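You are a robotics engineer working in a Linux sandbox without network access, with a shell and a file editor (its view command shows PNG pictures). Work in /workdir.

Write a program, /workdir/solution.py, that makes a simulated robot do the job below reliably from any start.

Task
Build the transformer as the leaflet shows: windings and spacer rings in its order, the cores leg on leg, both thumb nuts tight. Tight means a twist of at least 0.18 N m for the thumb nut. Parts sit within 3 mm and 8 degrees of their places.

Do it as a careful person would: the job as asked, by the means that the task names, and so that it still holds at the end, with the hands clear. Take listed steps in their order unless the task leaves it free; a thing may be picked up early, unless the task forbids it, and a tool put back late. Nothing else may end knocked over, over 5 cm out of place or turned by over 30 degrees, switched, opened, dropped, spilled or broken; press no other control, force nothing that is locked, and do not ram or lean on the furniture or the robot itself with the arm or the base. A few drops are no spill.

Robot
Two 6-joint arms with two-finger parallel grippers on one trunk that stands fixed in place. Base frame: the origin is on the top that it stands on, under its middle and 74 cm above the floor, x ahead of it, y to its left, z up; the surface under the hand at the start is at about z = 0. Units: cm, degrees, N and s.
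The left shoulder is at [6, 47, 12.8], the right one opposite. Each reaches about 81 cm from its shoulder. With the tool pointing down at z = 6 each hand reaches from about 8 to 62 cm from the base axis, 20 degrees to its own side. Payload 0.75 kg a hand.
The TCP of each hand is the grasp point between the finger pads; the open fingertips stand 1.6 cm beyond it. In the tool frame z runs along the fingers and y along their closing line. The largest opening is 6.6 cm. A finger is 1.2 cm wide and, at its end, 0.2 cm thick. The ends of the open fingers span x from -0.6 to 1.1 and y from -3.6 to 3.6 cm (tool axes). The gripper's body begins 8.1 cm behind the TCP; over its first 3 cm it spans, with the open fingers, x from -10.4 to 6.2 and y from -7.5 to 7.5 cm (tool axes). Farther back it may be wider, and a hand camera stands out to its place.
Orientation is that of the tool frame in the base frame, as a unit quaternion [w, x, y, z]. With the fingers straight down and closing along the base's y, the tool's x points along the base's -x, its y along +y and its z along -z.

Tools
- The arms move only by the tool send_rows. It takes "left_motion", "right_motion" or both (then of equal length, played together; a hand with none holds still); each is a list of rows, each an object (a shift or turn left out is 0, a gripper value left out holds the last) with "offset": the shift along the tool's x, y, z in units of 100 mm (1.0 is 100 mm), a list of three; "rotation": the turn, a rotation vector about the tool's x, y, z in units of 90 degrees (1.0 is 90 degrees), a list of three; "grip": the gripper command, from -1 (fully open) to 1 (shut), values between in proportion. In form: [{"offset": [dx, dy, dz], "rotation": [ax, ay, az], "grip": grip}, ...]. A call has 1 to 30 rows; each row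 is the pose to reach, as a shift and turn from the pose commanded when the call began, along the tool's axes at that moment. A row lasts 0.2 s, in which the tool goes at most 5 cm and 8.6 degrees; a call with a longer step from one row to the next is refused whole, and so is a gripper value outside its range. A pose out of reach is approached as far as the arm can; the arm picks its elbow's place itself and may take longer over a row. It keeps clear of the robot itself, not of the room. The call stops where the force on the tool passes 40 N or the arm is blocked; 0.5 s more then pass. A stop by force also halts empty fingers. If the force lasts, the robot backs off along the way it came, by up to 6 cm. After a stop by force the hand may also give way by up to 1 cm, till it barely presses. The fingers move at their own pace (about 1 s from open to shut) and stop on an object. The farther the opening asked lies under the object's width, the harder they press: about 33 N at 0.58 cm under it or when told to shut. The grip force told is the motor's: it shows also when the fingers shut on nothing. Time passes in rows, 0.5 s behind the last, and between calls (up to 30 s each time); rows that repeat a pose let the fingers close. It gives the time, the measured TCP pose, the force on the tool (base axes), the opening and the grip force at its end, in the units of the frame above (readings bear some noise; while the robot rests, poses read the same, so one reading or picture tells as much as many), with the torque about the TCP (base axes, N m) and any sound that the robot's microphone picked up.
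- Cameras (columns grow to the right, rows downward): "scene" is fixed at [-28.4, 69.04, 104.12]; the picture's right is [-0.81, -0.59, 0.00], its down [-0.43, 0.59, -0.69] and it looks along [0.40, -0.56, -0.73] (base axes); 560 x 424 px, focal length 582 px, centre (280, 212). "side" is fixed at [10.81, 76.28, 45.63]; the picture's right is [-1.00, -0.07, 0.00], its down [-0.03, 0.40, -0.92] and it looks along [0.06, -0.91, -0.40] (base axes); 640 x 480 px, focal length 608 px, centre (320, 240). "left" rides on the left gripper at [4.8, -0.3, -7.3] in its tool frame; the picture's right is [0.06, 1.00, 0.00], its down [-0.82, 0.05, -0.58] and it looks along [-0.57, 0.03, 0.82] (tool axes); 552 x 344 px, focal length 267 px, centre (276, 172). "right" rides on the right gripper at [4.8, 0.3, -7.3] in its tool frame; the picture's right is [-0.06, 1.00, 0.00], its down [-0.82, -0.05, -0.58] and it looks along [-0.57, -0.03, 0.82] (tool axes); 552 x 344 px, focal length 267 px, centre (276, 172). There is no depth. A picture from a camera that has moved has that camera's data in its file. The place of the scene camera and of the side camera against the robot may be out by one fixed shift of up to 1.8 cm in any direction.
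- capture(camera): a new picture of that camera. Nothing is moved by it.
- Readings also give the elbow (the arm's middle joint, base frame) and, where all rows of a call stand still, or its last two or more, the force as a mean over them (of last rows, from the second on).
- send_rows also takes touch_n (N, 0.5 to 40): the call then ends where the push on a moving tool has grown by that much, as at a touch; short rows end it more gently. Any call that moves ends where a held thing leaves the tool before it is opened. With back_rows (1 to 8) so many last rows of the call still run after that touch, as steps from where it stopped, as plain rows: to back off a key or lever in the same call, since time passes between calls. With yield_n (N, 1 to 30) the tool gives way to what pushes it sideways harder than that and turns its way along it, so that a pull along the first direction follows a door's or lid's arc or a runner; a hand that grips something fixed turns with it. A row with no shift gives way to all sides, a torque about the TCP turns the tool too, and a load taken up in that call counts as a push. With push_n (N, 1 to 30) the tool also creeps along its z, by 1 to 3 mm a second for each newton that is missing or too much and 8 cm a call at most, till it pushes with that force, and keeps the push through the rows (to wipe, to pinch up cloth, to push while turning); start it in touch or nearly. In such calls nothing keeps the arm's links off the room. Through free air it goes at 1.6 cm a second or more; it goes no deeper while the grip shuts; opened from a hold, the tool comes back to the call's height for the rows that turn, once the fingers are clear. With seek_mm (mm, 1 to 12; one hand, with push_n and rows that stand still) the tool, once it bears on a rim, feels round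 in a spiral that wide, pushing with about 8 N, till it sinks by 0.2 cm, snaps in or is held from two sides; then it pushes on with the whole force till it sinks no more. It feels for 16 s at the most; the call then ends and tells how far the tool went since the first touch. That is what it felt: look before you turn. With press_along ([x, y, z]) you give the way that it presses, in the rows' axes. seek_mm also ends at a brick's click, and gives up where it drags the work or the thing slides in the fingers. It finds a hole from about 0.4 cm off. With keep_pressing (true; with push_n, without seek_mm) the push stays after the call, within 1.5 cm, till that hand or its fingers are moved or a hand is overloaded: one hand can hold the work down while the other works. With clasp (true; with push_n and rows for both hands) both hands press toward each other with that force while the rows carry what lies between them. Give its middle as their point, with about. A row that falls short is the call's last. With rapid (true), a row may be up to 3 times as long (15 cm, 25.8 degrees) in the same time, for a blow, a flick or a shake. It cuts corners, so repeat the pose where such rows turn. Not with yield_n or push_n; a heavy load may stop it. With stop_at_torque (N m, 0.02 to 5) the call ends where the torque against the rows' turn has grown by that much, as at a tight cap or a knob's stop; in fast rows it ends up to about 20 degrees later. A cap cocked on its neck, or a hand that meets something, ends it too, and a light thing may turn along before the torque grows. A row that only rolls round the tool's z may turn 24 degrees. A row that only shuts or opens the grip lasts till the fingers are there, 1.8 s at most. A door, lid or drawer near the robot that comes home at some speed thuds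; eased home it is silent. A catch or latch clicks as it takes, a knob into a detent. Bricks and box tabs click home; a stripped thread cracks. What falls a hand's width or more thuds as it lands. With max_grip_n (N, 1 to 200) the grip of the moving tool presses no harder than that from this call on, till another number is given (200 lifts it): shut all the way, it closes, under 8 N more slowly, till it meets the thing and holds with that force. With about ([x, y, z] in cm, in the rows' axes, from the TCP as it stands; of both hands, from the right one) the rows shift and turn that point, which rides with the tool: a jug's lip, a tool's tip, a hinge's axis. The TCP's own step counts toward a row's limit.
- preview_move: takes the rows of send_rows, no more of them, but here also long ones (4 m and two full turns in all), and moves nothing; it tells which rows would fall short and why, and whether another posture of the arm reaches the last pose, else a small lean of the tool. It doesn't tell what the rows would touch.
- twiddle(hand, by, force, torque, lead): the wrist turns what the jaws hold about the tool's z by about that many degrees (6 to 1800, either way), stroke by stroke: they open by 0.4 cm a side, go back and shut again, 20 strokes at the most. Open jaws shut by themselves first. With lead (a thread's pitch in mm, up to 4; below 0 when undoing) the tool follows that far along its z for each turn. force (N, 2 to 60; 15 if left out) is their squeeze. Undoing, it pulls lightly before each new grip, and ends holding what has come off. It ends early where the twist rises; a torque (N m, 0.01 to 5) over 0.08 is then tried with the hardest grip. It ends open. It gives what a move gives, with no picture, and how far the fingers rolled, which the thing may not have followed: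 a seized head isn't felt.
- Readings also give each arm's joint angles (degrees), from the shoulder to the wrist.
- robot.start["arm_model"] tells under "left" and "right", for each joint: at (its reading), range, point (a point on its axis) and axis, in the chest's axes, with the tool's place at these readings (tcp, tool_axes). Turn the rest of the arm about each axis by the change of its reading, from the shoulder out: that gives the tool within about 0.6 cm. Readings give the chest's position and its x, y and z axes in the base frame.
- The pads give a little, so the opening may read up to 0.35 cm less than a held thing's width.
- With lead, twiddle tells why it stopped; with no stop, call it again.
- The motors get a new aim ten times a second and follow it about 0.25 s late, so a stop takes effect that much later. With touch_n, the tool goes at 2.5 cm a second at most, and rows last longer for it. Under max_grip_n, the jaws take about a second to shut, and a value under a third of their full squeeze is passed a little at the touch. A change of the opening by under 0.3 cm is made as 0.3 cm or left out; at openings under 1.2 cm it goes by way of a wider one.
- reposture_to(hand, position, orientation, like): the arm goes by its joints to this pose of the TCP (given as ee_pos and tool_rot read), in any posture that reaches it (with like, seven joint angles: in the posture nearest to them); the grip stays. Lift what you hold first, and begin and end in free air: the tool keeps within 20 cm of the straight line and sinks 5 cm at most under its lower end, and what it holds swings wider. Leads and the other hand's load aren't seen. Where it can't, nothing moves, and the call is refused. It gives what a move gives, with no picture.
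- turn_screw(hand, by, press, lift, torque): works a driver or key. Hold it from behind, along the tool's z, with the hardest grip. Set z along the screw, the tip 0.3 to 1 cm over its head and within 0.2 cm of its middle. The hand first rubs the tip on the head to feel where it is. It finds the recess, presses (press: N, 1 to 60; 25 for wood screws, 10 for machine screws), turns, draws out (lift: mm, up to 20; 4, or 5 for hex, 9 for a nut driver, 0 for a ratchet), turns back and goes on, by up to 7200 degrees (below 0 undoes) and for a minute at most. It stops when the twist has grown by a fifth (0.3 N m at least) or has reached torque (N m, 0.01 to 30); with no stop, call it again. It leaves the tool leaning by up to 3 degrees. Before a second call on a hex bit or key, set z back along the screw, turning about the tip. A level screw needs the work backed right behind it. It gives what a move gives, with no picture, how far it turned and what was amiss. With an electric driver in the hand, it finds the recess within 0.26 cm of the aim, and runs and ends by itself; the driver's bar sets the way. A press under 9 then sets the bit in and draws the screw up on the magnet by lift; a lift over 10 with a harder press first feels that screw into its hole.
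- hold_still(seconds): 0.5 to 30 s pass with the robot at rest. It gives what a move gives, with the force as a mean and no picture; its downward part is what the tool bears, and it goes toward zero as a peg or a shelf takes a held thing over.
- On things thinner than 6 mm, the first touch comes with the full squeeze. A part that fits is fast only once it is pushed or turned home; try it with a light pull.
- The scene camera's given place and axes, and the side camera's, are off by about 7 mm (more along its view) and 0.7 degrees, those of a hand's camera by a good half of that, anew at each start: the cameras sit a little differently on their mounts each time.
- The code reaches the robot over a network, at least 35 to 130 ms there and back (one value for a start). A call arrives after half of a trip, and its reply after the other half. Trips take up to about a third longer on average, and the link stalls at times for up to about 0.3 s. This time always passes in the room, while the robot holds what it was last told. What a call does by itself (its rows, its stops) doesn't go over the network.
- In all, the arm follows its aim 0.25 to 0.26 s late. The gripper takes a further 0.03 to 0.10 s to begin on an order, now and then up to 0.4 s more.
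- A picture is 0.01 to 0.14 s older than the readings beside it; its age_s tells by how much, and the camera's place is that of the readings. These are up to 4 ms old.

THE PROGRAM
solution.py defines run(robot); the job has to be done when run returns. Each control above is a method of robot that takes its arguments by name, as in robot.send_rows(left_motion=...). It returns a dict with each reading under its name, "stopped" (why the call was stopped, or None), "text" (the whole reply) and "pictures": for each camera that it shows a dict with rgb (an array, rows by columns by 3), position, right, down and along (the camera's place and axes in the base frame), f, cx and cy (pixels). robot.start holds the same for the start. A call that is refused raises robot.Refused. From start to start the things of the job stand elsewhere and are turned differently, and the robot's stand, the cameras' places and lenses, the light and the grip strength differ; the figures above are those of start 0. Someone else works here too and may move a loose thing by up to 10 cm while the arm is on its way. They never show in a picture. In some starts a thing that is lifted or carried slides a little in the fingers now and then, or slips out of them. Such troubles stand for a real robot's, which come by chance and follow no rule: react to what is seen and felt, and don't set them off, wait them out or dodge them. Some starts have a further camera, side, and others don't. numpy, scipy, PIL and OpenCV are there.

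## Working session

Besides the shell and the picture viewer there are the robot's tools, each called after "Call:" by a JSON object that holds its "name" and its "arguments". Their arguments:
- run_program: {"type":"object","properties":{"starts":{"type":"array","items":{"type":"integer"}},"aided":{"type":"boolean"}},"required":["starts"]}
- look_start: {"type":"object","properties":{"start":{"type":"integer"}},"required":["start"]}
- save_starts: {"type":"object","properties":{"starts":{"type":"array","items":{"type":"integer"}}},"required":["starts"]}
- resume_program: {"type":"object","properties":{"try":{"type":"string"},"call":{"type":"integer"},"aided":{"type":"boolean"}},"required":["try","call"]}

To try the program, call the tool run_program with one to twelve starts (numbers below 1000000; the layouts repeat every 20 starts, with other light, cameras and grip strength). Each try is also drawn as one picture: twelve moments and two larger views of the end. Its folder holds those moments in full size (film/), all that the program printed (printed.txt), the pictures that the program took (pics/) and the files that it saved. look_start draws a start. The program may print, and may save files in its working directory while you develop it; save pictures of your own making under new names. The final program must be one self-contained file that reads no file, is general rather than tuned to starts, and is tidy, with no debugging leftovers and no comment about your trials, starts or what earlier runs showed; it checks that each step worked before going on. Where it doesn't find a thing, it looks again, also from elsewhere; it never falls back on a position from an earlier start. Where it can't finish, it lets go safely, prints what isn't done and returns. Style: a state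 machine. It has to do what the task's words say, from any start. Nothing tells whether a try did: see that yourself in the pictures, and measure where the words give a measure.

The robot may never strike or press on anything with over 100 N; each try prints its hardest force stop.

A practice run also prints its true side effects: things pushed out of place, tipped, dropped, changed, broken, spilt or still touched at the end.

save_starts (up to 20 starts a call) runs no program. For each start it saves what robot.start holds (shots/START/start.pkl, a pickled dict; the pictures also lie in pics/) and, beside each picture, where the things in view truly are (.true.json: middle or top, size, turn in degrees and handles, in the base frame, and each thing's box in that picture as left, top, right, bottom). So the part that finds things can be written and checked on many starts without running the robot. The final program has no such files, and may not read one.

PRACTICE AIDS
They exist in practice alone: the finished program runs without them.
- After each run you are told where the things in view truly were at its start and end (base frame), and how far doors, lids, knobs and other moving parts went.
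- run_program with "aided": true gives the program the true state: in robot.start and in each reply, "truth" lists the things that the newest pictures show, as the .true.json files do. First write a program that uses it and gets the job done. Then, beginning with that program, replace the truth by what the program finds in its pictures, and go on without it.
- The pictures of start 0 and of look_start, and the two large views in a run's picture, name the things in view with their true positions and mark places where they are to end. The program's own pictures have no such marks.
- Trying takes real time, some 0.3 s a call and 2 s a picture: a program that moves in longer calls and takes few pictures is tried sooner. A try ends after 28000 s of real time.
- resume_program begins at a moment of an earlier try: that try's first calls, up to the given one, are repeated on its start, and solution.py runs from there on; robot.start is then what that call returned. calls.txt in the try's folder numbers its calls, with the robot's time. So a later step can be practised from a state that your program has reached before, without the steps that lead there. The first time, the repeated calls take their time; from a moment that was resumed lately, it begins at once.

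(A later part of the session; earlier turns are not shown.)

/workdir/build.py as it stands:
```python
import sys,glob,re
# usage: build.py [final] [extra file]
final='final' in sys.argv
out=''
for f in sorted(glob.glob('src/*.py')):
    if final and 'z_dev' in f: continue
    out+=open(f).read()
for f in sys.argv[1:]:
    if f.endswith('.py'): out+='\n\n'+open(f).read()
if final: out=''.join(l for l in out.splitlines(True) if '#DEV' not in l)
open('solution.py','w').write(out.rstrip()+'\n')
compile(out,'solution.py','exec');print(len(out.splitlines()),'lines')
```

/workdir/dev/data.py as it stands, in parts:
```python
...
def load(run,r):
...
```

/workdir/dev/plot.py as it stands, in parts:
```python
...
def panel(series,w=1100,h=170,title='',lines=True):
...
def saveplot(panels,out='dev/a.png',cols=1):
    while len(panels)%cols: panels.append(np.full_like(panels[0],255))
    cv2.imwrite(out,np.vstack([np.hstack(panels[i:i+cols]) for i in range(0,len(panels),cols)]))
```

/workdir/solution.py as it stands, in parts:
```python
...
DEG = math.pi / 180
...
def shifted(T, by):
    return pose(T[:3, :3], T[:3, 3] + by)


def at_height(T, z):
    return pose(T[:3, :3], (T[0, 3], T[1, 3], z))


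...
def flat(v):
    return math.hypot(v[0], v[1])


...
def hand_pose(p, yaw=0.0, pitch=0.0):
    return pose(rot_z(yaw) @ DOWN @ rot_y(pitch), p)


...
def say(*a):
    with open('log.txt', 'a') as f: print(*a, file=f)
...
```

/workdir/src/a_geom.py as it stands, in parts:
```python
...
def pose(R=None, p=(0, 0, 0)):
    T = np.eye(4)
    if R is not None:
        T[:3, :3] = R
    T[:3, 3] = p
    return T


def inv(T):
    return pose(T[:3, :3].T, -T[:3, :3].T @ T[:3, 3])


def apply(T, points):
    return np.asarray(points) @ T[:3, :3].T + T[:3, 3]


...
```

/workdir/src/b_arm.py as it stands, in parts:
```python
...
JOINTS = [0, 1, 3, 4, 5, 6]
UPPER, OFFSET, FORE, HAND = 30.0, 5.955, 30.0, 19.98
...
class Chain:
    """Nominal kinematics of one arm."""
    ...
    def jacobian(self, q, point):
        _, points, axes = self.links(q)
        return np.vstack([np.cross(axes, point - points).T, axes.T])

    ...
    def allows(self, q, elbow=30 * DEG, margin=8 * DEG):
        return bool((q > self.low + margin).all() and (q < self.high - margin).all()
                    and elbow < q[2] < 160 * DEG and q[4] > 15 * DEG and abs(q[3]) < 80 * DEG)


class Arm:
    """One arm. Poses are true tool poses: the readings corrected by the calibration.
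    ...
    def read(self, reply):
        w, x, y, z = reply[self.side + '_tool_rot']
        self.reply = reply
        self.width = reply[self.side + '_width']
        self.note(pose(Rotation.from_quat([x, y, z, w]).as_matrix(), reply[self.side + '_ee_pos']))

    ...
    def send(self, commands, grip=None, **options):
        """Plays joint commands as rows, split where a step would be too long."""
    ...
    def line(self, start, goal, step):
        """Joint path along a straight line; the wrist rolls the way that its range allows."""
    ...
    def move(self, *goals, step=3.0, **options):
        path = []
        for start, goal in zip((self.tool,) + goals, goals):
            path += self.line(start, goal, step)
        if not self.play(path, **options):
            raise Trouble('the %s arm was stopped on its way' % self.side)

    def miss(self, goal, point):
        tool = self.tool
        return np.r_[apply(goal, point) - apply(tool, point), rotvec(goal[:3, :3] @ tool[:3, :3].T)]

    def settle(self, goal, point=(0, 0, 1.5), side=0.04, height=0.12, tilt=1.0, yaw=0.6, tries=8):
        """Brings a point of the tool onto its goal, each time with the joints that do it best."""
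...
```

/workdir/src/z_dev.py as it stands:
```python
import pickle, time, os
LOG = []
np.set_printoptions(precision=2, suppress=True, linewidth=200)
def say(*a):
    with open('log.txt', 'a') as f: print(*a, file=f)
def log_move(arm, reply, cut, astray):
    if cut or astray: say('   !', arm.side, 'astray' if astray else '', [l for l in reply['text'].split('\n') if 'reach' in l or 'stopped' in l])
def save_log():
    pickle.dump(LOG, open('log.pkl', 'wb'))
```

View /workdir/dev/a.png

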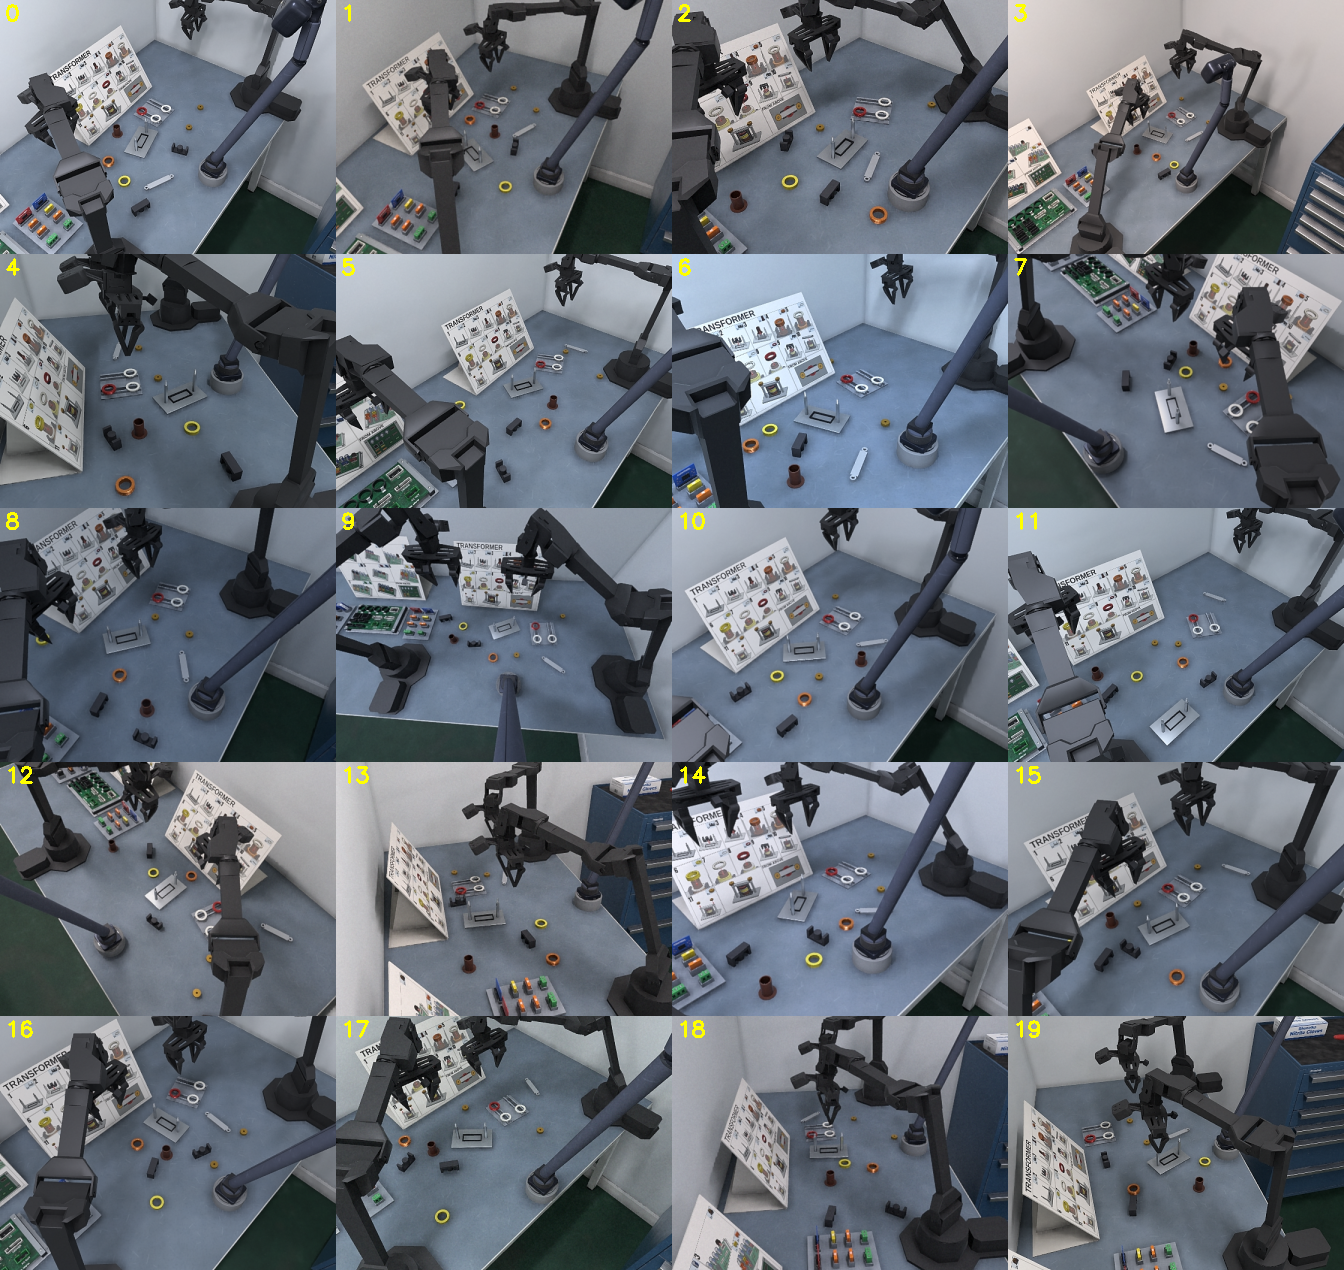

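```bash
cd /workdir; python - <<'E'
import pickle,numpy as np,cv2
ims=[]
for s in range(20):
    S=pickle.load(open(f'shots/{s}/start.pkl','rb'))
    p=S['pictures']['scene']
    xs=np.arange(85,-25,-.5);ys=np.arange(50,-80,-.5)
    X,Y=np.meshgrid(xs,ys,indexing='ij');P=np.stack([X,Y,0*X],-1)-p['position']
    z=P@p['along'];u=p['cx']+p['f']*(P@p['right'])/z;v=p['cy']+p['f']*(P@p['down'])/z
    im=cv2.remap(p['rgb'],u.astype('f4'),v.astype('f4'),cv2.INTER_LINEAR)
    for y in(-50,-60,-70): cv2.line(im,(int((50-y)*2),0),(int((50-y)*2),220),(255,0,0) if y==-60 else (0,255,0),1)
    for x in(60,70): cv2.line(im,(0,int((85-x)*2)),(260,int((85-x)*2)),(0,255,0),1)
    cv2.putText(im,str(s),(5,20),0,.7,(255,255,0),2);ims.append(im)
M=np.vstack([np.hstack(ims[i:i+5]) for i in range(0,20,5)])
cv2.imwrite('dev/a.png',M[...,::-1])
E
```

```text
(no output)
```

View /workdir/dev/a.png

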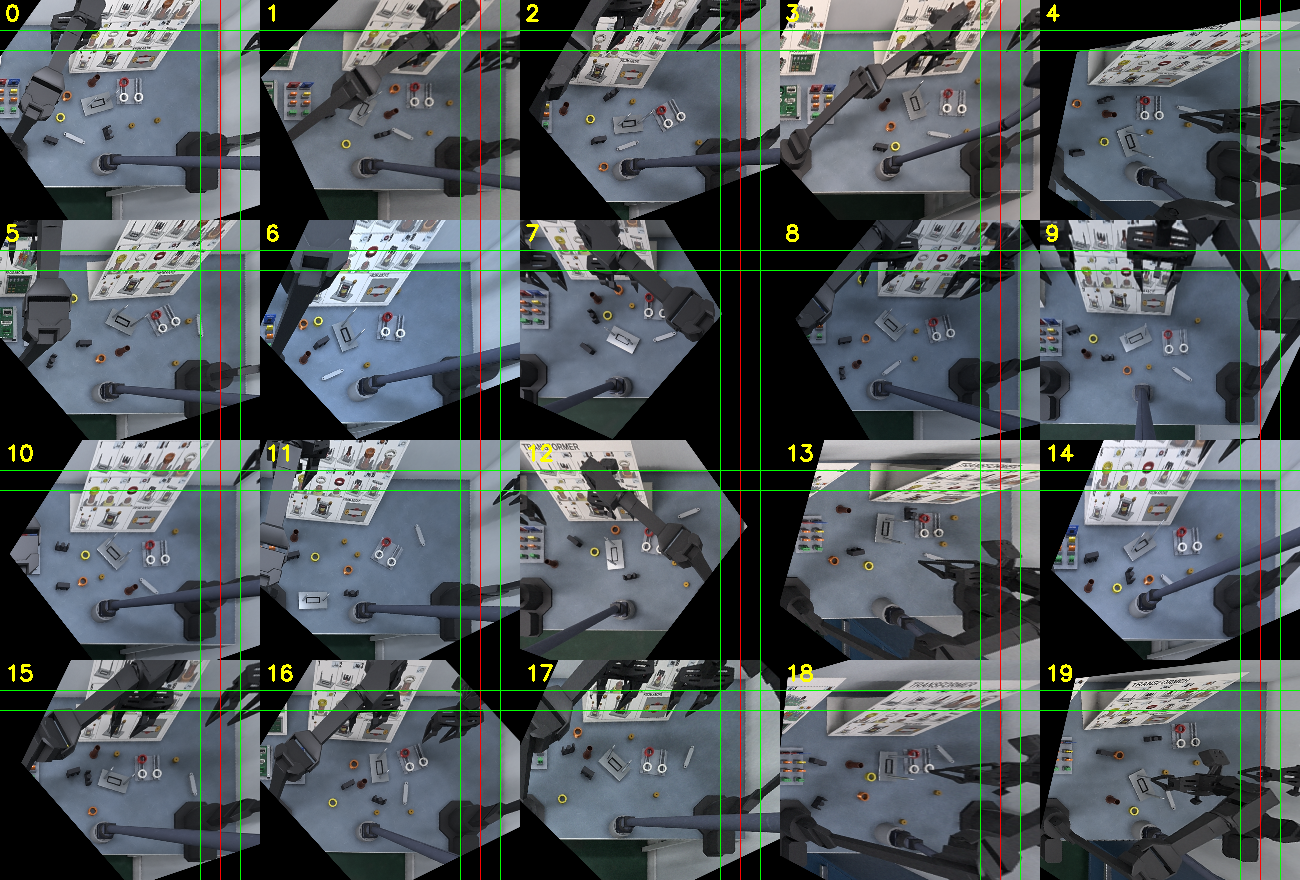

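```bash
cd /workdir
python - <<'E'
s=open('src/b_arm.py').read()
s=s.replace("""        return bool((q > self.low + margin).all() and (q < self.high - margin).all()
                    and elbow < q[2] < 160 * DEG and q[4] > 15 * DEG and abs(q[3]) < 80 * DEG)
""","""        swung_out = (UPPER * math.sin(q[1]) + OFFSET * math.cos(q[1])) * -math.sin(q[0])
        return bool((q > self.low + margin).all() and (q < self.high - margin).all() and swung_out < 2
                    and elbow < q[2] < 160 * DEG and q[4] > 15 * DEG and abs(q[3]) < 80 * DEG)
""")
open('src/b_arm.py','w').write(s)
E
cat > /tmp/r1.py <<'E'
def run(robot):
    L=Arm(robot,'left');R=Arm(robot,'right')
    L.move(hand_pose([34,40,25]));R.move(hand_pose([34,-40,25]))
    rng=np.random.default_rng(0)
    for A,p in ((L,[30,15]),(L,[25,-4]),(R,[30,-20]),(R,[22,5])):
        A.move(hand_pose(p+[16]))
        for rep in range(2):
            G=hand_pose(p+[15],.5)
            for z in (14,13,12.5,12,11.5,10.5):
                G=shifted(at_height(G,z),np.r_[rng.normal(0,.05,2),0])
                A.move(G,step=.5);E=[A.miss(G,(0,0,1.5))]
                for i in range(8):
                    if A.settle(G,tries=0):break
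                    A.settle(G,tries=1);E.append(A.miss(G,(0,0,1.5)))
                say(A.side,p,z,'first',E[0][:3],E[0][3:]/DEG,'lat',np.array([flat(e) for e in E]),'z %.2f'%E[-1][2])
            say(A.lead/DEG)
            A.move(hand_pose(p+[18]))
        A.move(hand_pose([34,40*A.chain.sign,25]))
E
python build.py /tmp/r1.py
```

```text
353 lines
```

Call:
{"name": "run_program", "arguments": {"starts": [4]}}

```text
start 4: the program ran to its end; ended at 301 s after 270 calls; force stops 0; side effects: none; picture: runs/010_start4/film.png
truly, at the start (base frame, cm): 
truly, at the end (base frame, cm):
```

```bash
cd /workdir; cat $(ls -d runs/*|tail -1)/log.txt
```

```text
left [30, 15] 14 first [-0.01  0.11  0.04] [-0.19 -0.17 -0.06] lat [0.11 0.23 0.12 0.07 0.07 0.16 0.16 0.17 0.06] z 0.03
left [30, 15] 13 first [ 0.02 -0.03 -0.04] [-0.11 -0.03 -0.06] lat [0.04] z -0.04
left [30, 15] 12.5 first [ 0.02 -0.02 -0.07] [-0.11 -0.03 -0.06] lat [0.03] z -0.07
left [30, 15] 12 first [ 0.08 -0.02  0.15] [ 0.19  0.17 -0.06] lat [0.08 0.12 0.02] z -0.00
left [30, 15] 11.5 first [-0.04 -0.06  0.11] [-0.22 -0.06  0.27] lat [0.07 0.03] z 0.08
left [30, 15] 10.5 first [-0.11  0.06 -0.13] [0.08 0.14 0.16] lat [0.13 0.04 0.09 0.04 0.1  0.02] z -0.00
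[[-0.22 -1.42 -0.61 -0.13 -0.17 -0.35]
 [ 0.17  0.58  0.41  0.19  0.19 -0.02]]
left [30, 15] 14 first [-0.08 -0.08  0.04] [ 0.14 -0.08  0.05] lat [0.11 0.06 0.09 0.09 0.02] z 0.01
left [30, 15] 13 first [-0.    0.05  0.01] [-0.06  0.22 -0.31] lat [0.05 0.08 0.06 0.03] z -0.01
left [30, 15] 12.5 first [ 0.07  0.03 -0.1 ] [ 0.14 -0.08  0.27] lat [0.07 0.03 0.1  0.06 0.1  0.04] z -0.11
left [30, 15] 12 first [-0.01 -0.04 -0.  ] [-0.14  0.08 -0.06] lat [0.05 0.05 0.03] z 0.02
left [30, 15] 11.5 first [-0.08 -0.03  0.08] [-0.14  0.08 -0.17] lat [0.09 0.07 0.05 0.02] z 0.12
left [30, 15] 10.5 first [-0.05 -0.04 -0.06] [ 0.    0.   -0.06] lat [0.07 0.09 0.08 0.06 0.12 0.05 0.05 0.03] z -0.06
[[-0.17 -1.46 -0.49 -0.24 -0.36 -0.12]
 [ 0.11  0.73  0.4   0.24  0.07  0.14]]
left [25, -4] 14 first [0.01 0.07 1.15] [-1.33 -0.34  0.3 ] lat [0.07 0.15 0.14 0.06 0.07 0.17 0.04 0.11 0.07] z -0.04
left [25, -4] 13 first [-0.04 -0.05  0.37] [-0.58 -0.03 -0.06] lat [0.06 0.11 0.04] z 0.03
left [25, -4] 12.5 first [ 0.03 -0.02  0.03] [0.11 0.03 0.05] lat [0.04] z 0.03
left [25, -4] 12 first [-0.03  0.04  0.07] [0.11 0.03 0.05] lat [0.05 0.1  0.13 0.12 0.01] z -0.05
left [25, -4] 11.5 first [-0.06  0.06 -0.04] [ 0.08  0.14 -0.43] lat [0.08 0.04] z 0.05
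left [25, -4] 10.5 first [ 0.06  0.09 -0.08] [ 0.17 -0.19  0.27] lat [0.11 0.07 0.11 0.09 0.13 0.07 0.12 0.18 0.02] z -0.02
[[-0.18 -2.3   0.04  0.23 -0.42 -0.09]
 [ 0.22  0.3   0.61  0.51  0.04  0.11]]
left [25, -4] 14 first [-0.3  -0.02  0.04] [ 0.05  0.25 -0.2 ] lat [0.3  0.12 0.15 0.11 0.05 0.09 0.05 0.01 0.06] z 0.10
left [25, -4] 13 first [ 0.02  0.21 -0.16] [0.44 0.11 0.05] lat [0.21 0.17 0.14 0.12 0.1  0.07 0.05 0.09 0.1 ] z 0.14
left [25, -4] 12.5 first [ 0.08  0.11 -0.27] [ 0.25 -0.05  0.05] lat [0.14 0.01 0.09 0.06 0.1  0.04 0.04 0.09 0.06] z 0.26
left [25, -4] 12 first [ 0.07 -0.06  0.06] [-0.22 -0.06  0.05] lat [0.1  0.05 0.05 0.14 0.13 0.11 0.05 0.05 0.11] z -0.09
left [25, -4] 11.5 first [ 0.02  0.   -0.02] [ 0.22  0.06 -0.17] lat [0.02] z -0.02
left [25, -4] 10.5 first [-0.02 -0.09  0.25] [-0.22 -0.06 -0.06] lat [0.09 0.03 0.01 0.01 0.11 0.02] z 0.03
[[-0.18 -2.39 -0.34  0.21 -0.22 -0.26]
 [ 0.16  0.27 -0.14  0.41  0.43  0.14]]
right [30, -20] 14 first [ 0.06 -0.05  0.04] [0.28 0.31 0.05] lat [0.08 0.04] z 0.06
right [30, -20] 13 first [-0.02  0.01 -0.07] [ 0.19  0.17 -0.06] lat [0.02] z -0.07
right [30, -20] 12.5 first [-0.08  0.03  0.06] [ 0.19  0.17 -0.06] lat [0.08 0.15 0.08 0.02] z 0.04
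right [30, -20] 12 first [ 0.09  0.04 -0.04] [ 0.3   0.2  -0.06] lat [0.1  0.02] z -0.02
right [30, -20] 11.5 first [-0.1  -0.01  0.06] [-0.    0.    0.05] lat [0.1  0.14 0.05 0.09 0.08 0.12 0.05 0.05 0.03] z -0.00
right [30, -20] 10.5 first [-0.05  0.15 -0.1 ] [-0.    0.    0.16] lat [0.16 0.06 0.08 0.03] z 0.02
[[-0.13 -1.22 -0.75 -0.14 -0.13 -0.  ]
 [ 0.32  0.9   0.35  0.12  0.19  0.26]]
right [30, -20] 14 first [-0.07  0.13  0.02] [0.22 0.06 0.3 ] lat [0.15 0.04 0.06 0.07 0.04 0.04 0.04 0.04 0.24] z 0.09
right [30, -20] 13 first [ 0.09  0.   -0.01] [ 0.17 -0.19  0.16] lat [0.09 0.04] z 0.01
right [30, -20] 12.5 first [-0.01 -0.1   0.02] [-0.14  0.08  0.05] lat [0.1  0.06 0.07 0.03] z 0.04
right [30, -20] 12 first [ 0.03  0.1  -0.02] [ 0.22  0.06 -0.06] lat [0.1  0.14 0.05 0.05 0.05 0.16 0.15 0.14 0.07] z 0.05
right [30, -20] 11.5 first [-0.06 -0.02  0.11] [-0.14  0.08  0.05] lat [0.06 0.03] z 0.08
right [30, -20] 10.5 first [ 0.03  0.08 -0.06] [ 0.06 -0.22  0.05] lat [0.08 0.07 0.08 0.03] z -0.02
[[-0.12 -1.25 -0.47 -0.29 -0.12 -0.16]
 [ 0.3   0.86  0.3   0.22  0.22  0.5 ]]
right [22, 5] 14 first [ 0.22 -0.13  0.81] [ 0.89 -0.25  0.05] lat [0.25 0.03 0.04 0.1  0.12 0.2  0.1  0.04 0.11] z 0.22
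right [22, 5] 13 first [ 0.2  -0.02 -0.02] [-0.03  0.11 -0.43] lat [0.2  0.09 0.23 0.01] z 0.09
right [22, 5] 12.5 first [-0.08 -0.01 -0.05] [-0.25  0.05  0.16] lat [0.08 0.08 0.22 0.09 0.04 0.09 0.1  0.07 0.1 ] z 0.02
right [22, 5] 12 first [ 0.06 -0.02  0.2 ] [ 0.2  -0.3   0.16] lat [0.06 0.04] z -0.02
right [22, 5] 11.5 first [-0.09 -0.16 -0.16] [-0.42  0.25  0.16] lat [0.18 0.2  0.2  0.17 0.26 0.09 0.11 0.06 0.05] z 0.05
right [22, 5] 10.5 first [ 0.11 -0.05 -0.03] [-0.28 -0.31 -0.06] lat [0.12 0.07 0.08 0.05 0.03 0.08 0.05 0.08 0.13] z 0.24
[[-0.2  -2.17 -0.12  0.48 -0.17 -0.33]
 [ 0.26  0.32  0.49  0.7   0.05  0.14]]
right [22, 5] 14 first [ 0.   -0.04  0.11] [-0.05 -0.25 -0.2 ] lat [0.04] z 0.11
right [22, 5] 13 first [ 0.02 -0.01 -0.15] [-0.11 -0.03 -0.31] lat [0.02 0.08 0.12 0.1  0.05 0.07 0.06 0.03] z -0.01
right [22, 5] 12.5 first [-0.03  0.1   0.23] [ 0.17 -0.19  0.16] lat [0.1  0.08 0.05 0.03 0.18 0.06 0.03] z -0.00
right [22, 5] 12 first [0.11 0.13 0.15] [ 0.14 -0.08 -0.06] lat [0.17 0.11 0.12 0.07 0.02] z -0.00
right [22, 5] 11.5 first [0.08 0.04 0.02] [ 0.06 -0.22  0.27] lat [0.09 0.01 0.04 0.08 0.07 0.07 0.05 0.08 0.08] z 0.21
right [22, 5] 10.5 first [-0.03 -0.14 -0.38] [-0.47 -0.    0.05] lat [0.14 0.03 0.02 0.01] z 0.09
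[[-0.16 -2.12 -0.4   0.24 -0.54 -0.26]
 [ 0.11  0.47  0.36  0.54 -0.1   0.03]]
```

```bash
cd /workdir; cat > /tmp/r1.py <<'E'
def run(robot):
    L=Arm(robot,'left');R=Arm(robot,'right')
    R.move(hand_pose([34,-40,25]))
    A=L
    A.move(hand_pose([27,0,16],.5));A.move(hand_pose([27,0,12],.5),step=1)
    for j,st,n in ((0,.04,14),(1,.15,14),(2,.07,14),(3,.05,14),(4,.05,14),(5,.05,12)):
        c=A.q+A.lead.mean(0)
        A.send([c]*2)
        for d in [1]*n+[-1]*(2*n)+[1]*n:
            c=c.copy();c[j]+=d*st*DEG
            A.send([c]*2)
            LOG.append(dict(j=j,c=c,q=A.q,T=A.reading,qr=np.array(A.reply['left_joint angles'])[JOINTS],F=A.reply['left_force']))
    save_log()
E
python build.py /tmp/r1.py
```

```text
348 lines
```

Call:
{"name": "run_program", "arguments": {"starts": [4]}}

```text
start 4: the program ran to its end; ended at 325 s after 337 calls; force stops 0; side effects: none; picture: runs/011_start4/film.png
truly, at the start (base frame, cm): 
truly, at the end (base frame, cm):
```

```bash
cd /workdir; cat dev/plot.py; cat > /tmp/t.py <<'E'
import pickle,glob,sys
sys.path.insert(0,'dev')
exec(open('src/a_geom.py').read());exec(open('src/b_arm.py').read());exec(open('src/z_dev.py').read())
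S=pickle.load(open('shots/4/start.pkl','rb'))
L=pickle.load(open(sorted(glob.glob('runs/*'))[-1]+'/log.pkl','rb'))
ch=Chain(S['arm_model']['left'],S['chest position'])
np.set_printoptions(precision=2,linewidth=250)
for j in range(6):
    E=[e for e in L if e['j']==j]
    p0=E[0]['T'][:3,3];J=ch.jacobian(E[0]['q'],p0)[:3,j]
    print('j',j,'cm/deg %.2f'%(np.linalg.norm(J)*DEG))
    print(' cmd',' '.join('%5.2f'%((e['c'][j]-E[0]['c'][j])/DEG) for e in E))
    print(' mov',' '.join('%5.2f'%(((e['T'][:3,3]-p0)@J/(J@J) if j<5 else e['q'][5]-E[0]['q'][5])/DEG) for e in E))
    if j<5:print(' oth',' '.join('%5.2f'%np.linalg.norm(np.cross(e['T'][:3,3]-p0,J/np.linalg.norm(J))) for e in E))
E
python /tmp/t.py
```

```text
import cv2,numpy as np
COL=[(200,80,0),(0,120,255),(0,160,0),(0,0,220),(160,0,160),(120,120,0),(0,0,0),(128,128,128)]
def panel(series,w=1100,h=170,title='',lines=True):
    im=np.full((h,w,3),255,np.uint8)
    ser=[(np.arange(len(s)),np.asarray(s)) if not isinstance(s,tuple) else (np.asarray(s[0]),np.asarray(s[1])) for s in series]
    x0=min(np.nanmin(s[0]) for s in ser);x1=max(np.nanmax(s[0]) for s in ser)+1e-9;y0=min(np.nanmin(s[1]) for s in ser);y1=max(np.nanmax(s[1]) for s in ser)+1e-9
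    X=lambda x:(45+(x-x0)/(x1-x0)*(w-55)); Y=lambda y:(h-18-(y-y0)/(y1-y0)*(h-28))
    def ticks(a,b,n):
        st=10**np.floor(np.log10((b-a)/n));st*=[m for m in (1,2,5,10) if (b-a)/(st*m)<=n][0]
        return np.arange(np.ceil(a/st)*st,b,st)
    for t in ticks(y0,y1,7): cv2.line(im,(45,int(Y(t))),(w,int(Y(t))),(225,)*3);cv2.putText(im,'%g'%round(t,5),(0,int(Y(t))+4),0,.35,(0,0,0))
    for t in ticks(x0,x1,10): cv2.line(im,(int(X(t)),0),(int(X(t)),h-15),(225,)*3);cv2.putText(im,'%g'%round(t,5),(int(X(t))-8,h-3),0,.35,(0,0,0))
    for (x,y),c in zip(ser,COL*5):
        ok=np.isfinite(y);P=np.c_[X(x[ok]),Y(y[ok])].astype(np.int32)
        if lines: cv2.polylines(im,[P],False,c,1,cv2.LINE_AA)
        for p in P: cv2.circle(im,tuple(map(int,p)),2,c,-1)
    cv2.putText(im,title,(50,12),0,.45,(0,0,0))
    return im
def saveplot(panels,out='dev/a.png',cols=1):
    while len(panels)%cols: panels.append(np.full_like(panels[0],255))
    cv2.imwrite(out,np.vstack([np.hstack(panels[i:i+cols]) for i in range(0,len(panels),cols)]))
j 0 cm/deg 0.90
 cmd  0.00  0.04  0.08  0.12  0.16  0.20  0.24  0.28  0.32  0.36  0.40  0.44  0.48  0.52  0.48  0.44  0.40  0.36  0.32  0.28  0.24  0.20  0.16  0.12  0.08  0.04  0.00 -0.04 -0.08 -0.12 -0.16 -0.20 -0.24 -0.28 -0.32 -0.36 -0.40 -0.44 -0.48 -0.52 -0.56 -0.60 -0.56 -0.52 -0.48 -0.44 -0.40 -0.36 -0.32 -0.28 -0.24 -0.20 -0.16 -0.12 -0.08 -0.04
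 mov  0.00  0.00  0.00  0.00  0.00  0.00  0.10  0.10  0.10  0.15  0.35  0.35  0.35  0.46  0.46  0.46  0.46  0.46  0.46  0.45  0.45  0.45  0.24  0.24  0.19  0.19  0.05  0.05  0.05 -0.03 -0.03 -0.03 -0.11 -0.11 -0.21 -0.21 -0.26 -0.26 -0.32 -0.32 -0.39 -0.39 -0.39 -0.39 -0.39 -0.39 -0.39 -0.39 -0.39 -0.39 -0.33 -0.33 -0.33 -0.27 -0.18 -0.18
 oth  0.00  0.01  0.01  0.01  0.01  0.01  0.00  0.00  0.00  0.01  0.10  0.10  0.10  0.07  0.07  0.07  0.07  0.07  0.07  0.09  0.09  0.09  0.12  0.13  0.12  0.12  0.10  0.10  0.10  0.09  0.09  0.09  0.11  0.11  0.12  0.12  0.11  0.11  0.11  0.11  0.11  0.11  0.11  0.11  0.11  0.11  0.11  0.11  0.11  0.11  0.12  0.12  0.12  0.12  0.12  0.12
j 1 cm/deg 0.90
 cmd  0.00  0.15  0.30  0.45  0.60  0.75  0.90  1.05  1.20  1.35  1.50  1.65  1.80  1.95  1.80  1.65  1.50  1.35  1.20  1.05  0.90  0.75  0.60  0.45  0.30  0.15  0.00 -0.15 -0.30 -0.45 -0.60 -0.75 -0.90 -1.05 -1.20 -1.35 -1.50 -1.65 -1.80 -1.95 -2.10 -2.25 -2.10 -1.95 -1.80 -1.65 -1.50 -1.35 -1.20 -1.05 -0.90 -0.75 -0.60 -0.45 -0.30 -0.15
 mov  0.00 -0.00 -0.00  0.02  0.02  0.03  0.04  0.28  0.33  0.63  0.66  0.75  0.82  1.27  1.25  1.23  1.23  1.23  1.23  1.29  1.29  1.15  1.25  1.25  1.25  1.25  1.20  1.29  1.26  1.05  1.05  1.05  0.61  0.59  0.42  0.38  0.33  0.31 -0.26 -0.30 -0.30 -0.39 -0.39 -0.39 -0.38 -0.20 -0.18 -0.18 -0.18 -0.18 -0.18 -0.18 -0.28 -0.29 -0.29 -0.27
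 oth  0.00  0.04  0.12  0.15  0.04  0.05  0.15  0.04  0.04  0.05  0.06  0.08  0.13  0.06  0.10  0.10  0.10  0.10  0.14  0.12  0.11  0.06  0.15  0.14  0.12  0.12  0.06  0.15  0.13  0.11  0.08  0.03  0.18  0.17  0.18  0.11  0.11  0.04  0.13  0.13  0.11  0.07  0.07  0.07  0.10  0.15  0.07  0.09  0.08  0.08  0.06  0.06  0.04  0.04  0.09  0.13
j 2 cm/deg 0.65
 cmd  0.00  0.07  0.14  0.21  0.28  0.35  0.42  0.49  0.56  0.63  0.70  0.77  0.84  0.91  0.84  0.77  0.70  0.63  0.56  0.49  0.42  0.35  0.28  0.21  0.14  0.07  0.00 -0.07 -0.14 -0.21 -0.28 -0.35 -0.42 -0.49 -0.56 -0.63 -0.70 -0.77 -0.84 -0.91 -0.98 -1.05 -0.98 -0.91 -0.84 -0.77 -0.70 -0.63 -0.56 -0.49 -0.42 -0.35 -0.28 -0.21 -0.14 -0.07
 mov  0.00  0.00  0.00 -0.03  0.24  0.38  0.38  0.38  0.70  0.70  0.71  0.94  0.94  0.94  0.95  0.95  0.98  1.03  0.90  0.91  0.90  0.88  0.88  0.53  0.54  0.54  0.29  0.29  0.29 -0.12 -0.12 -0.12 -0.12 -0.41 -0.41 -0.58 -0.94 -0.94 -0.94 -0.94 -1.07 -1.07 -1.07 -1.07 -1.07 -1.07 -1.08 -0.85 -0.73 -0.73 -0.33 -0.24 -0.24 -0.24 -0.24 -0.24
 oth  0.00  0.00  0.00  0.03  0.09  0.12  0.12  0.12  0.15  0.15  0.15  0.19  0.19  0.19  0.18  0.18  0.15  0.09  0.17  0.17  0.16  0.15  0.15  0.06  0.05  0.05  0.03  0.03  0.03  0.02  0.02  0.02  0.02  0.04  0.04  0.04  0.05  0.08  0.08  0.08  0.06  0.06  0.06  0.06  0.06  0.06  0.06  0.08  0.10  0.10  0.17  0.14  0.14  0.14  0.14  0.14
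j 3 cm/deg 0.35
 cmd  0.00  0.05  0.10  0.15  0.20  0.25  0.30  0.35  0.40  0.45  0.50  0.55  0.60  0.65  0.60  0.55  0.50  0.45  0.40  0.35  0.30  0.25  0.20  0.15  0.10  0.05 -0.00 -0.05 -0.10 -0.15 -0.20 -0.25 -0.30 -0.35 -0.40 -0.45 -0.50 -0.55 -0.60 -0.65 -0.70 -0.75 -0.70 -0.65 -0.60 -0.55 -0.50 -0.45 -0.40 -0.35 -0.30 -0.25 -0.20 -0.15 -0.10 -0.05
 mov  0.00 -0.00  0.08  0.08  0.08  0.08  0.08  0.08  0.08  0.08  0.48  0.48  0.48  0.48  0.48  0.48  0.48  0.48  0.44  0.44  0.42  0.42  0.42  0.42  0.03  0.03  0.03  0.03  0.03  0.03  0.03  0.03  0.03 -0.32 -0.36 -0.35 -0.35 -0.35 -0.34 -0.34 -0.34 -0.34 -0.34 -0.34 -0.34 -0.34 -0.34 -0.34 -0.35 -0.35 -0.35 -0.35 -0.35 -0.35 -0.24 -0.24
 oth  0.00  0.02  0.09  0.09  0.09  0.09  0.09  0.11  0.11  0.11  0.12  0.11  0.11  0.11  0.11  0.11  0.11  0.11  0.11  0.12  0.12  0.12  0.12  0.12  0.10  0.10  0.10  0.10  0.10  0.10  0.10  0.10  0.10  0.10  0.10  0.10  0.10  0.10  0.11  0.11  0.11  0.11  0.11  0.11  0.11  0.11  0.11  0.11  0.10  0.10  0.10  0.10  0.10  0.10  0.11  0.11
j 4 cm/deg 0.35
 cmd  0.00  0.05  0.10  0.15  0.20  0.25  0.30  0.35  0.40  0.45  0.50  0.55  0.60  0.65  0.60  0.55  0.50  0.45  0.40  0.35  0.30  0.25  0.20  0.15  0.10  0.05  0.00 -0.05 -0.10 -0.15 -0.20 -0.25 -0.30 -0.35 -0.40 -0.45 -0.50 -0.55 -0.60 -0.65 -0.70 -0.75 -0.70 -0.65 -0.60 -0.55 -0.50 -0.45 -0.40 -0.35 -0.30 -0.25 -0.20 -0.15 -0.10 -0.05
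 mov  0.00  0.00  0.00  0.00  0.31  0.31  0.31  0.31  0.31  0.28  0.28  0.28  0.34  0.34  0.34  0.34  0.34  0.34  0.63  0.63  0.33  0.33  0.33  0.33  0.33  0.33  0.33  0.05 -0.34 -0.34 -0.33 -0.33 -0.33 -0.33 -0.43 -0.66 -0.66 -0.66 -0.66 -0.66 -0.66 -0.96 -0.60 -0.63 -0.63 -0.63 -0.63 -0.63 -0.63 -0.47 -0.47 -0.47 -0.50 -0.50 -0.34 -0.34
 oth  0.00  0.00  0.00  0.00  0.20  0.21  0.21  0.21  0.21  0.21  0.21  0.21  0.21  0.21  0.21  0.21  0.21  0.21  0.18  0.18  0.23  0.23  0.23  0.23  0.23  0.23  0.23  0.34  0.34  0.34  0.34  0.34  0.34  0.34  0.51  0.31  0.31  0.31  0.31  0.31  0.31  0.17  0.16  0.16  0.16  0.16  0.16  0.16  0.16  0.18  0.18  0.18  0.17  0.17  0.18  0.18
j 5 cm/deg 0.00
 cmd  0.00  0.05  0.10  0.15  0.20  0.25  0.30  0.35  0.40  0.45  0.50  0.55  0.50  0.45  0.40  0.35  0.30  0.25  0.20  0.15  0.10  0.05  0.00 -0.05 -0.10 -0.15 -0.20 -0.25 -0.30 -0.35 -0.40 -0.45 -0.50 -0.55 -0.60 -0.65 -0.60 -0.55 -0.50 -0.45 -0.40 -0.35 -0.30 -0.25 -0.20 -0.15 -0.10 -0.05
 mov  0.00  0.00  0.00  0.00  0.00  0.00  0.36  0.36  0.36  0.52  0.52  0.52  0.52  0.52  0.52  0.52  0.52  0.52  0.52  0.52  0.52  0.14  0.14  0.14  0.14  0.14  0.14  0.14  0.14  0.14 -0.21 -0.21 -0.21 -0.21 -0.21 -0.21 -0.21 -0.21 -0.21 -0.21 -0.21 -0.21 -0.21 -0.21 -0.21 -0.21 -0.21 -0.21
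```

```bash
cd /workdir; cat > /tmp/t.py <<'E'
import pickle,glob,sys
sys.path.insert(0,'dev')
from plot import *
exec(open('src/a_geom.py').read());exec(open('src/b_arm.py').read());exec(open('src/z_dev.py').read())
L=pickle.load(open(sorted(glob.glob('runs/*'))[-1]+'/log.pkl','rb'))
C=np.array([e['c'] for e in L])/DEG;Q=np.array([e['q'] for e in L])/DEG;QR=np.array([e['qr'] for e in L])
saveplot([panel([C[:,j],Q[:,j],QR[:,j]],w=1350,h=200,title='j%d'%j) for j in range(6)])
E
python /tmp/t.py
```

```text
(no output)
```

View /workdir/dev/a.png

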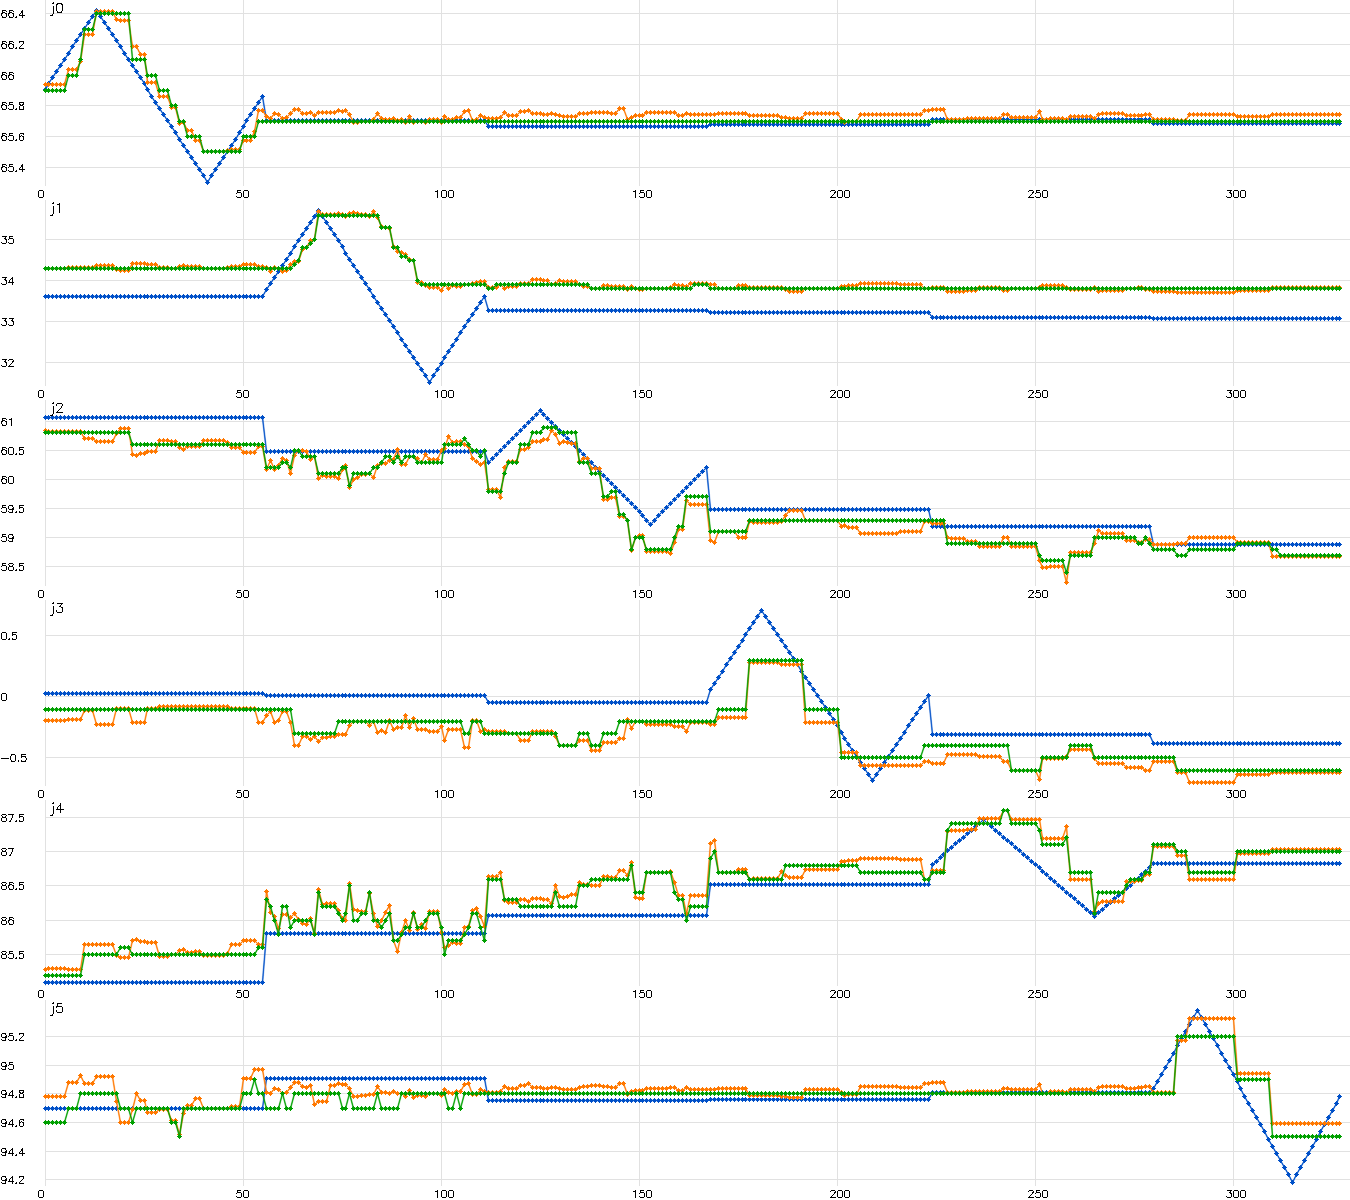

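```bash
cd /workdir; cat > /tmp/r1.py <<'E'
def run(robot):
    L=Arm(robot,'left');R=Arm(robot,'right')
    R.move(hand_pose([34,-40,25]))
    A=L
    A.move(hand_pose([27,0,16],.5));A.move(hand_pose([27,0,12],.5),step=1)
    r=np.array([0,0,0,0,0,1.])*DEG
    c=A.q+A.lead.mean(0)
    for amp in (1.5,6):
      for j,st,n in ((0,0,3),(3,.05,6),(4,.05,6),(2,.1,6)):
        for d in [1]*n+[-1]*(2*n)+[1]*n:
            c=c.copy();c[j]+=d*st*DEG
            A.send([c+amp*r,c,c])
            LOG.append(dict(j=j,c=c,q=A.q,T=A.reading,qr=np.array(A.reply['left_joint angles'])[JOINTS],F=A.reply['left_force']))
    save_log()
E
python build.py /tmp/r1.py
```

```text
349 lines
```

Call:
{"name": "run_program", "arguments": {"starts": [4]}}

```text
start 4: the program ran to its end; ended at 201 s after 171 calls; force stops 0; side effects: none; picture: runs/012_start4/film.png
truly, at the start (base frame, cm): 
truly, at the end (base frame, cm):
```

```bash
cd /workdir; python /tmp/t.py
```

```text
(no output)
```

View /workdir/dev/a.png

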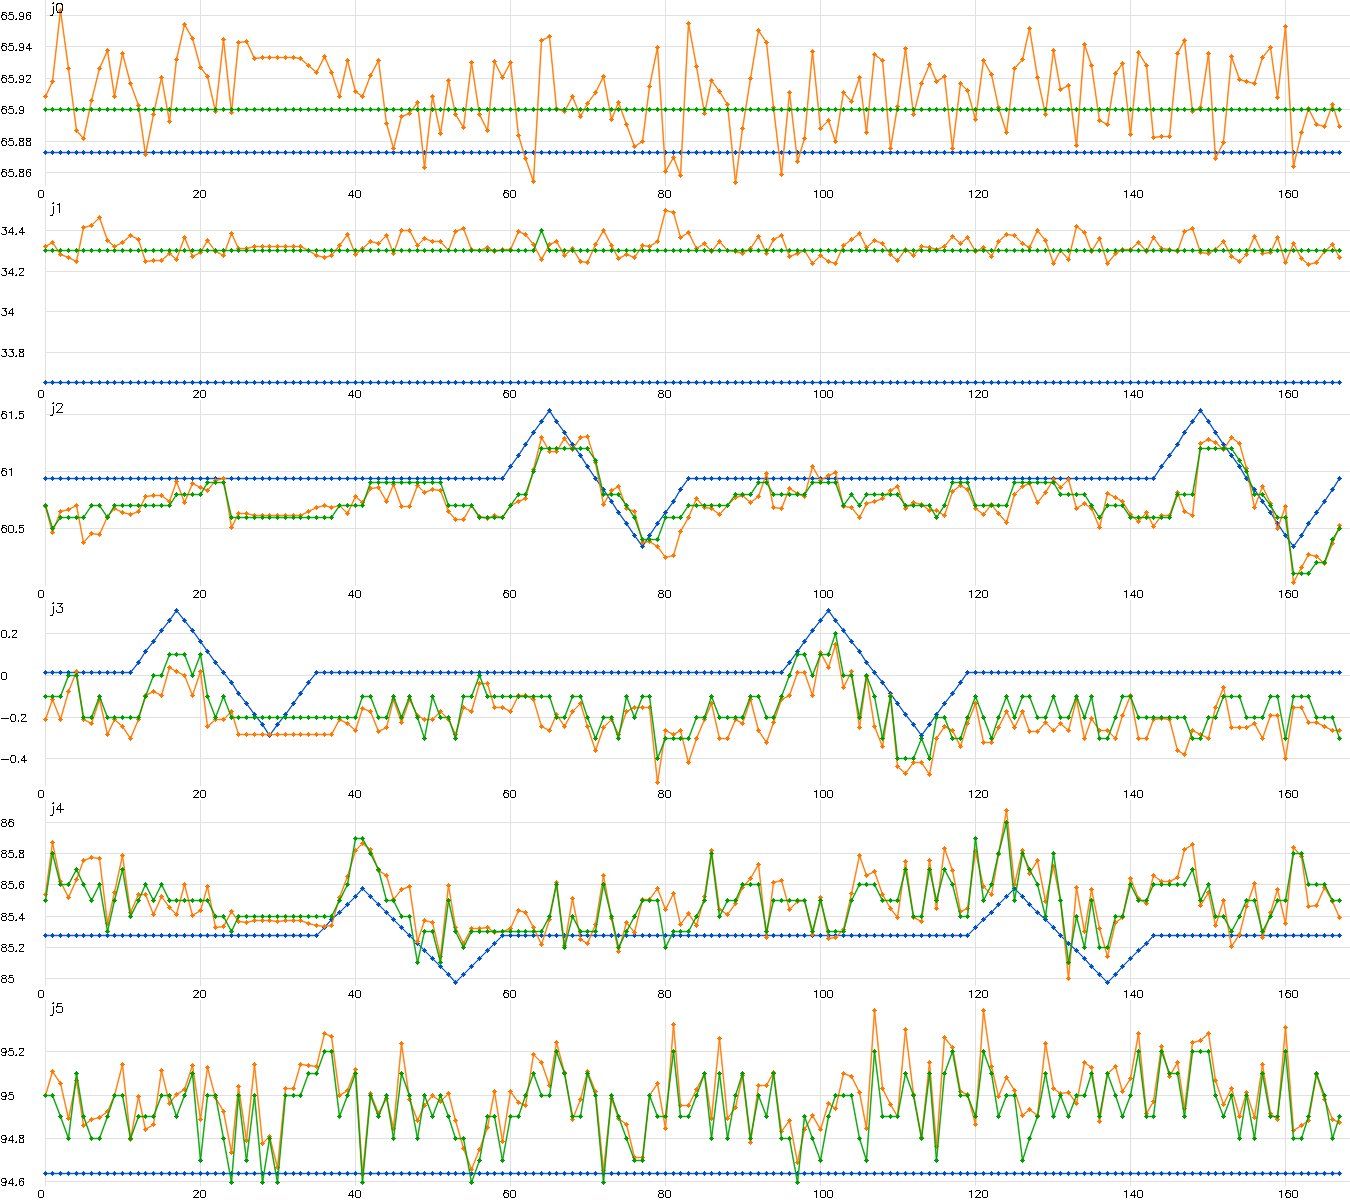

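```bash
cd /workdir; cat > /tmp/r1.py <<'E'
def run(robot):
    L=Arm(robot,'left');R=Arm(robot,'right')
    R.move(hand_pose([34,-40,25]))
    A=L
    A.move(hand_pose([24,0,16],.5));A.move(hand_pose([24,0,12],.5),step=1)
    r=np.array([0,0,0,0,0,1.])*DEG
    c=A.q+A.lead.mean(0)
    for k in range(30):
        A.send([c+3*r,c,c] if k<20 else [c,c])
        p=robot.capture(camera='left')['pictures']['left']
        LOG.append(dict(c=c,q=A.q,T=A.reading,qr=np.array(A.reply['left_joint angles'])[JOINTS],p=p))
    save_log()
E
python build.py /tmp/r1.py
```

```text
347 lines
```

Call:
{"name": "run_program", "arguments": {"starts": [4]}}

```text
start 4: the program ran to its end; ended at 41 s after 63 calls; force stops 0; side effects: none; picture: runs/013_start4/film.png
truly, at the start (base frame, cm): 
truly, at the end (base frame, cm):
```

```bash
cd /workdir; cat > /tmp/t2.py <<'E'
import pickle,glob,sys
sys.path.insert(0,'dev')
from plot import *
exec(open('src/a_geom.py').read());exec(open('src/b_arm.py').read());exec(open('src/z_dev.py').read())
L=pickle.load(open(sorted(glob.glob('runs/*'))[-1]+'/log.pkl','rb'))
g=[cv2.cvtColor(e['p']['rgb'],cv2.COLOR_RGB2GRAY) for e in L]
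m=np.zeros_like(g[0]);m[5:110]=1
pts=cv2.goodFeaturesToTrack(g[0],25,.05,8,mask=m)
p=L[0]['p'];print({k:v for k,v in p.items() if k!='rgb'})
def cam(p): return pose(np.array([p['right'],p['down'],p['along']]).T,p['position'])
C0=cam(p);uv=pts[:,0];d=np.c_[(uv-[p['cx'],p['cy']])/p['f'],np.ones(len(uv))]@C0[:3,:3].T
X=C0[:3,3]+d*((1-C0[2,3])/d[:,2:3]);M=inv(L[0]['T'])@C0
a=[];b=[]
for e,im in zip(L,g):
    n,_,_=cv2.calcOpticalFlowPyrLK(g[0],im,pts,None,winSize=(15,15),maxLevel=1)
    Y=apply(inv(e['T']@M),X);pr=Y[:,:2]/Y[:,2:]*p['f']+[p['cx'],p['cy']]
    a.append(np.median(n[:,0]-uv,0));b.append(np.median(pr-uv,0))
a=np.array(a);b=np.array(b);P=np.array([e['T'][:3,3] for e in L]);P-=P[0]
saveplot([panel([a[:,0],b[:,0]],title='u seen / predicted'),panel([a[:,1],b[:,1]],title='v'),panel(list(P.T),title='xyz')])
E
python /tmp/t2.py
```

```text
{'position': array([20.08, -2.65, 18.95]), 'right': array([-0.54,  0.84,  0.  ]), 'down': array([0.69, 0.44, 0.58]), 'along': array([ 0.49,  0.31, -0.82]), 'f': 266.6, 'cx': 276.0, 'cy': 172.0, 'age_s': 0.041}
```

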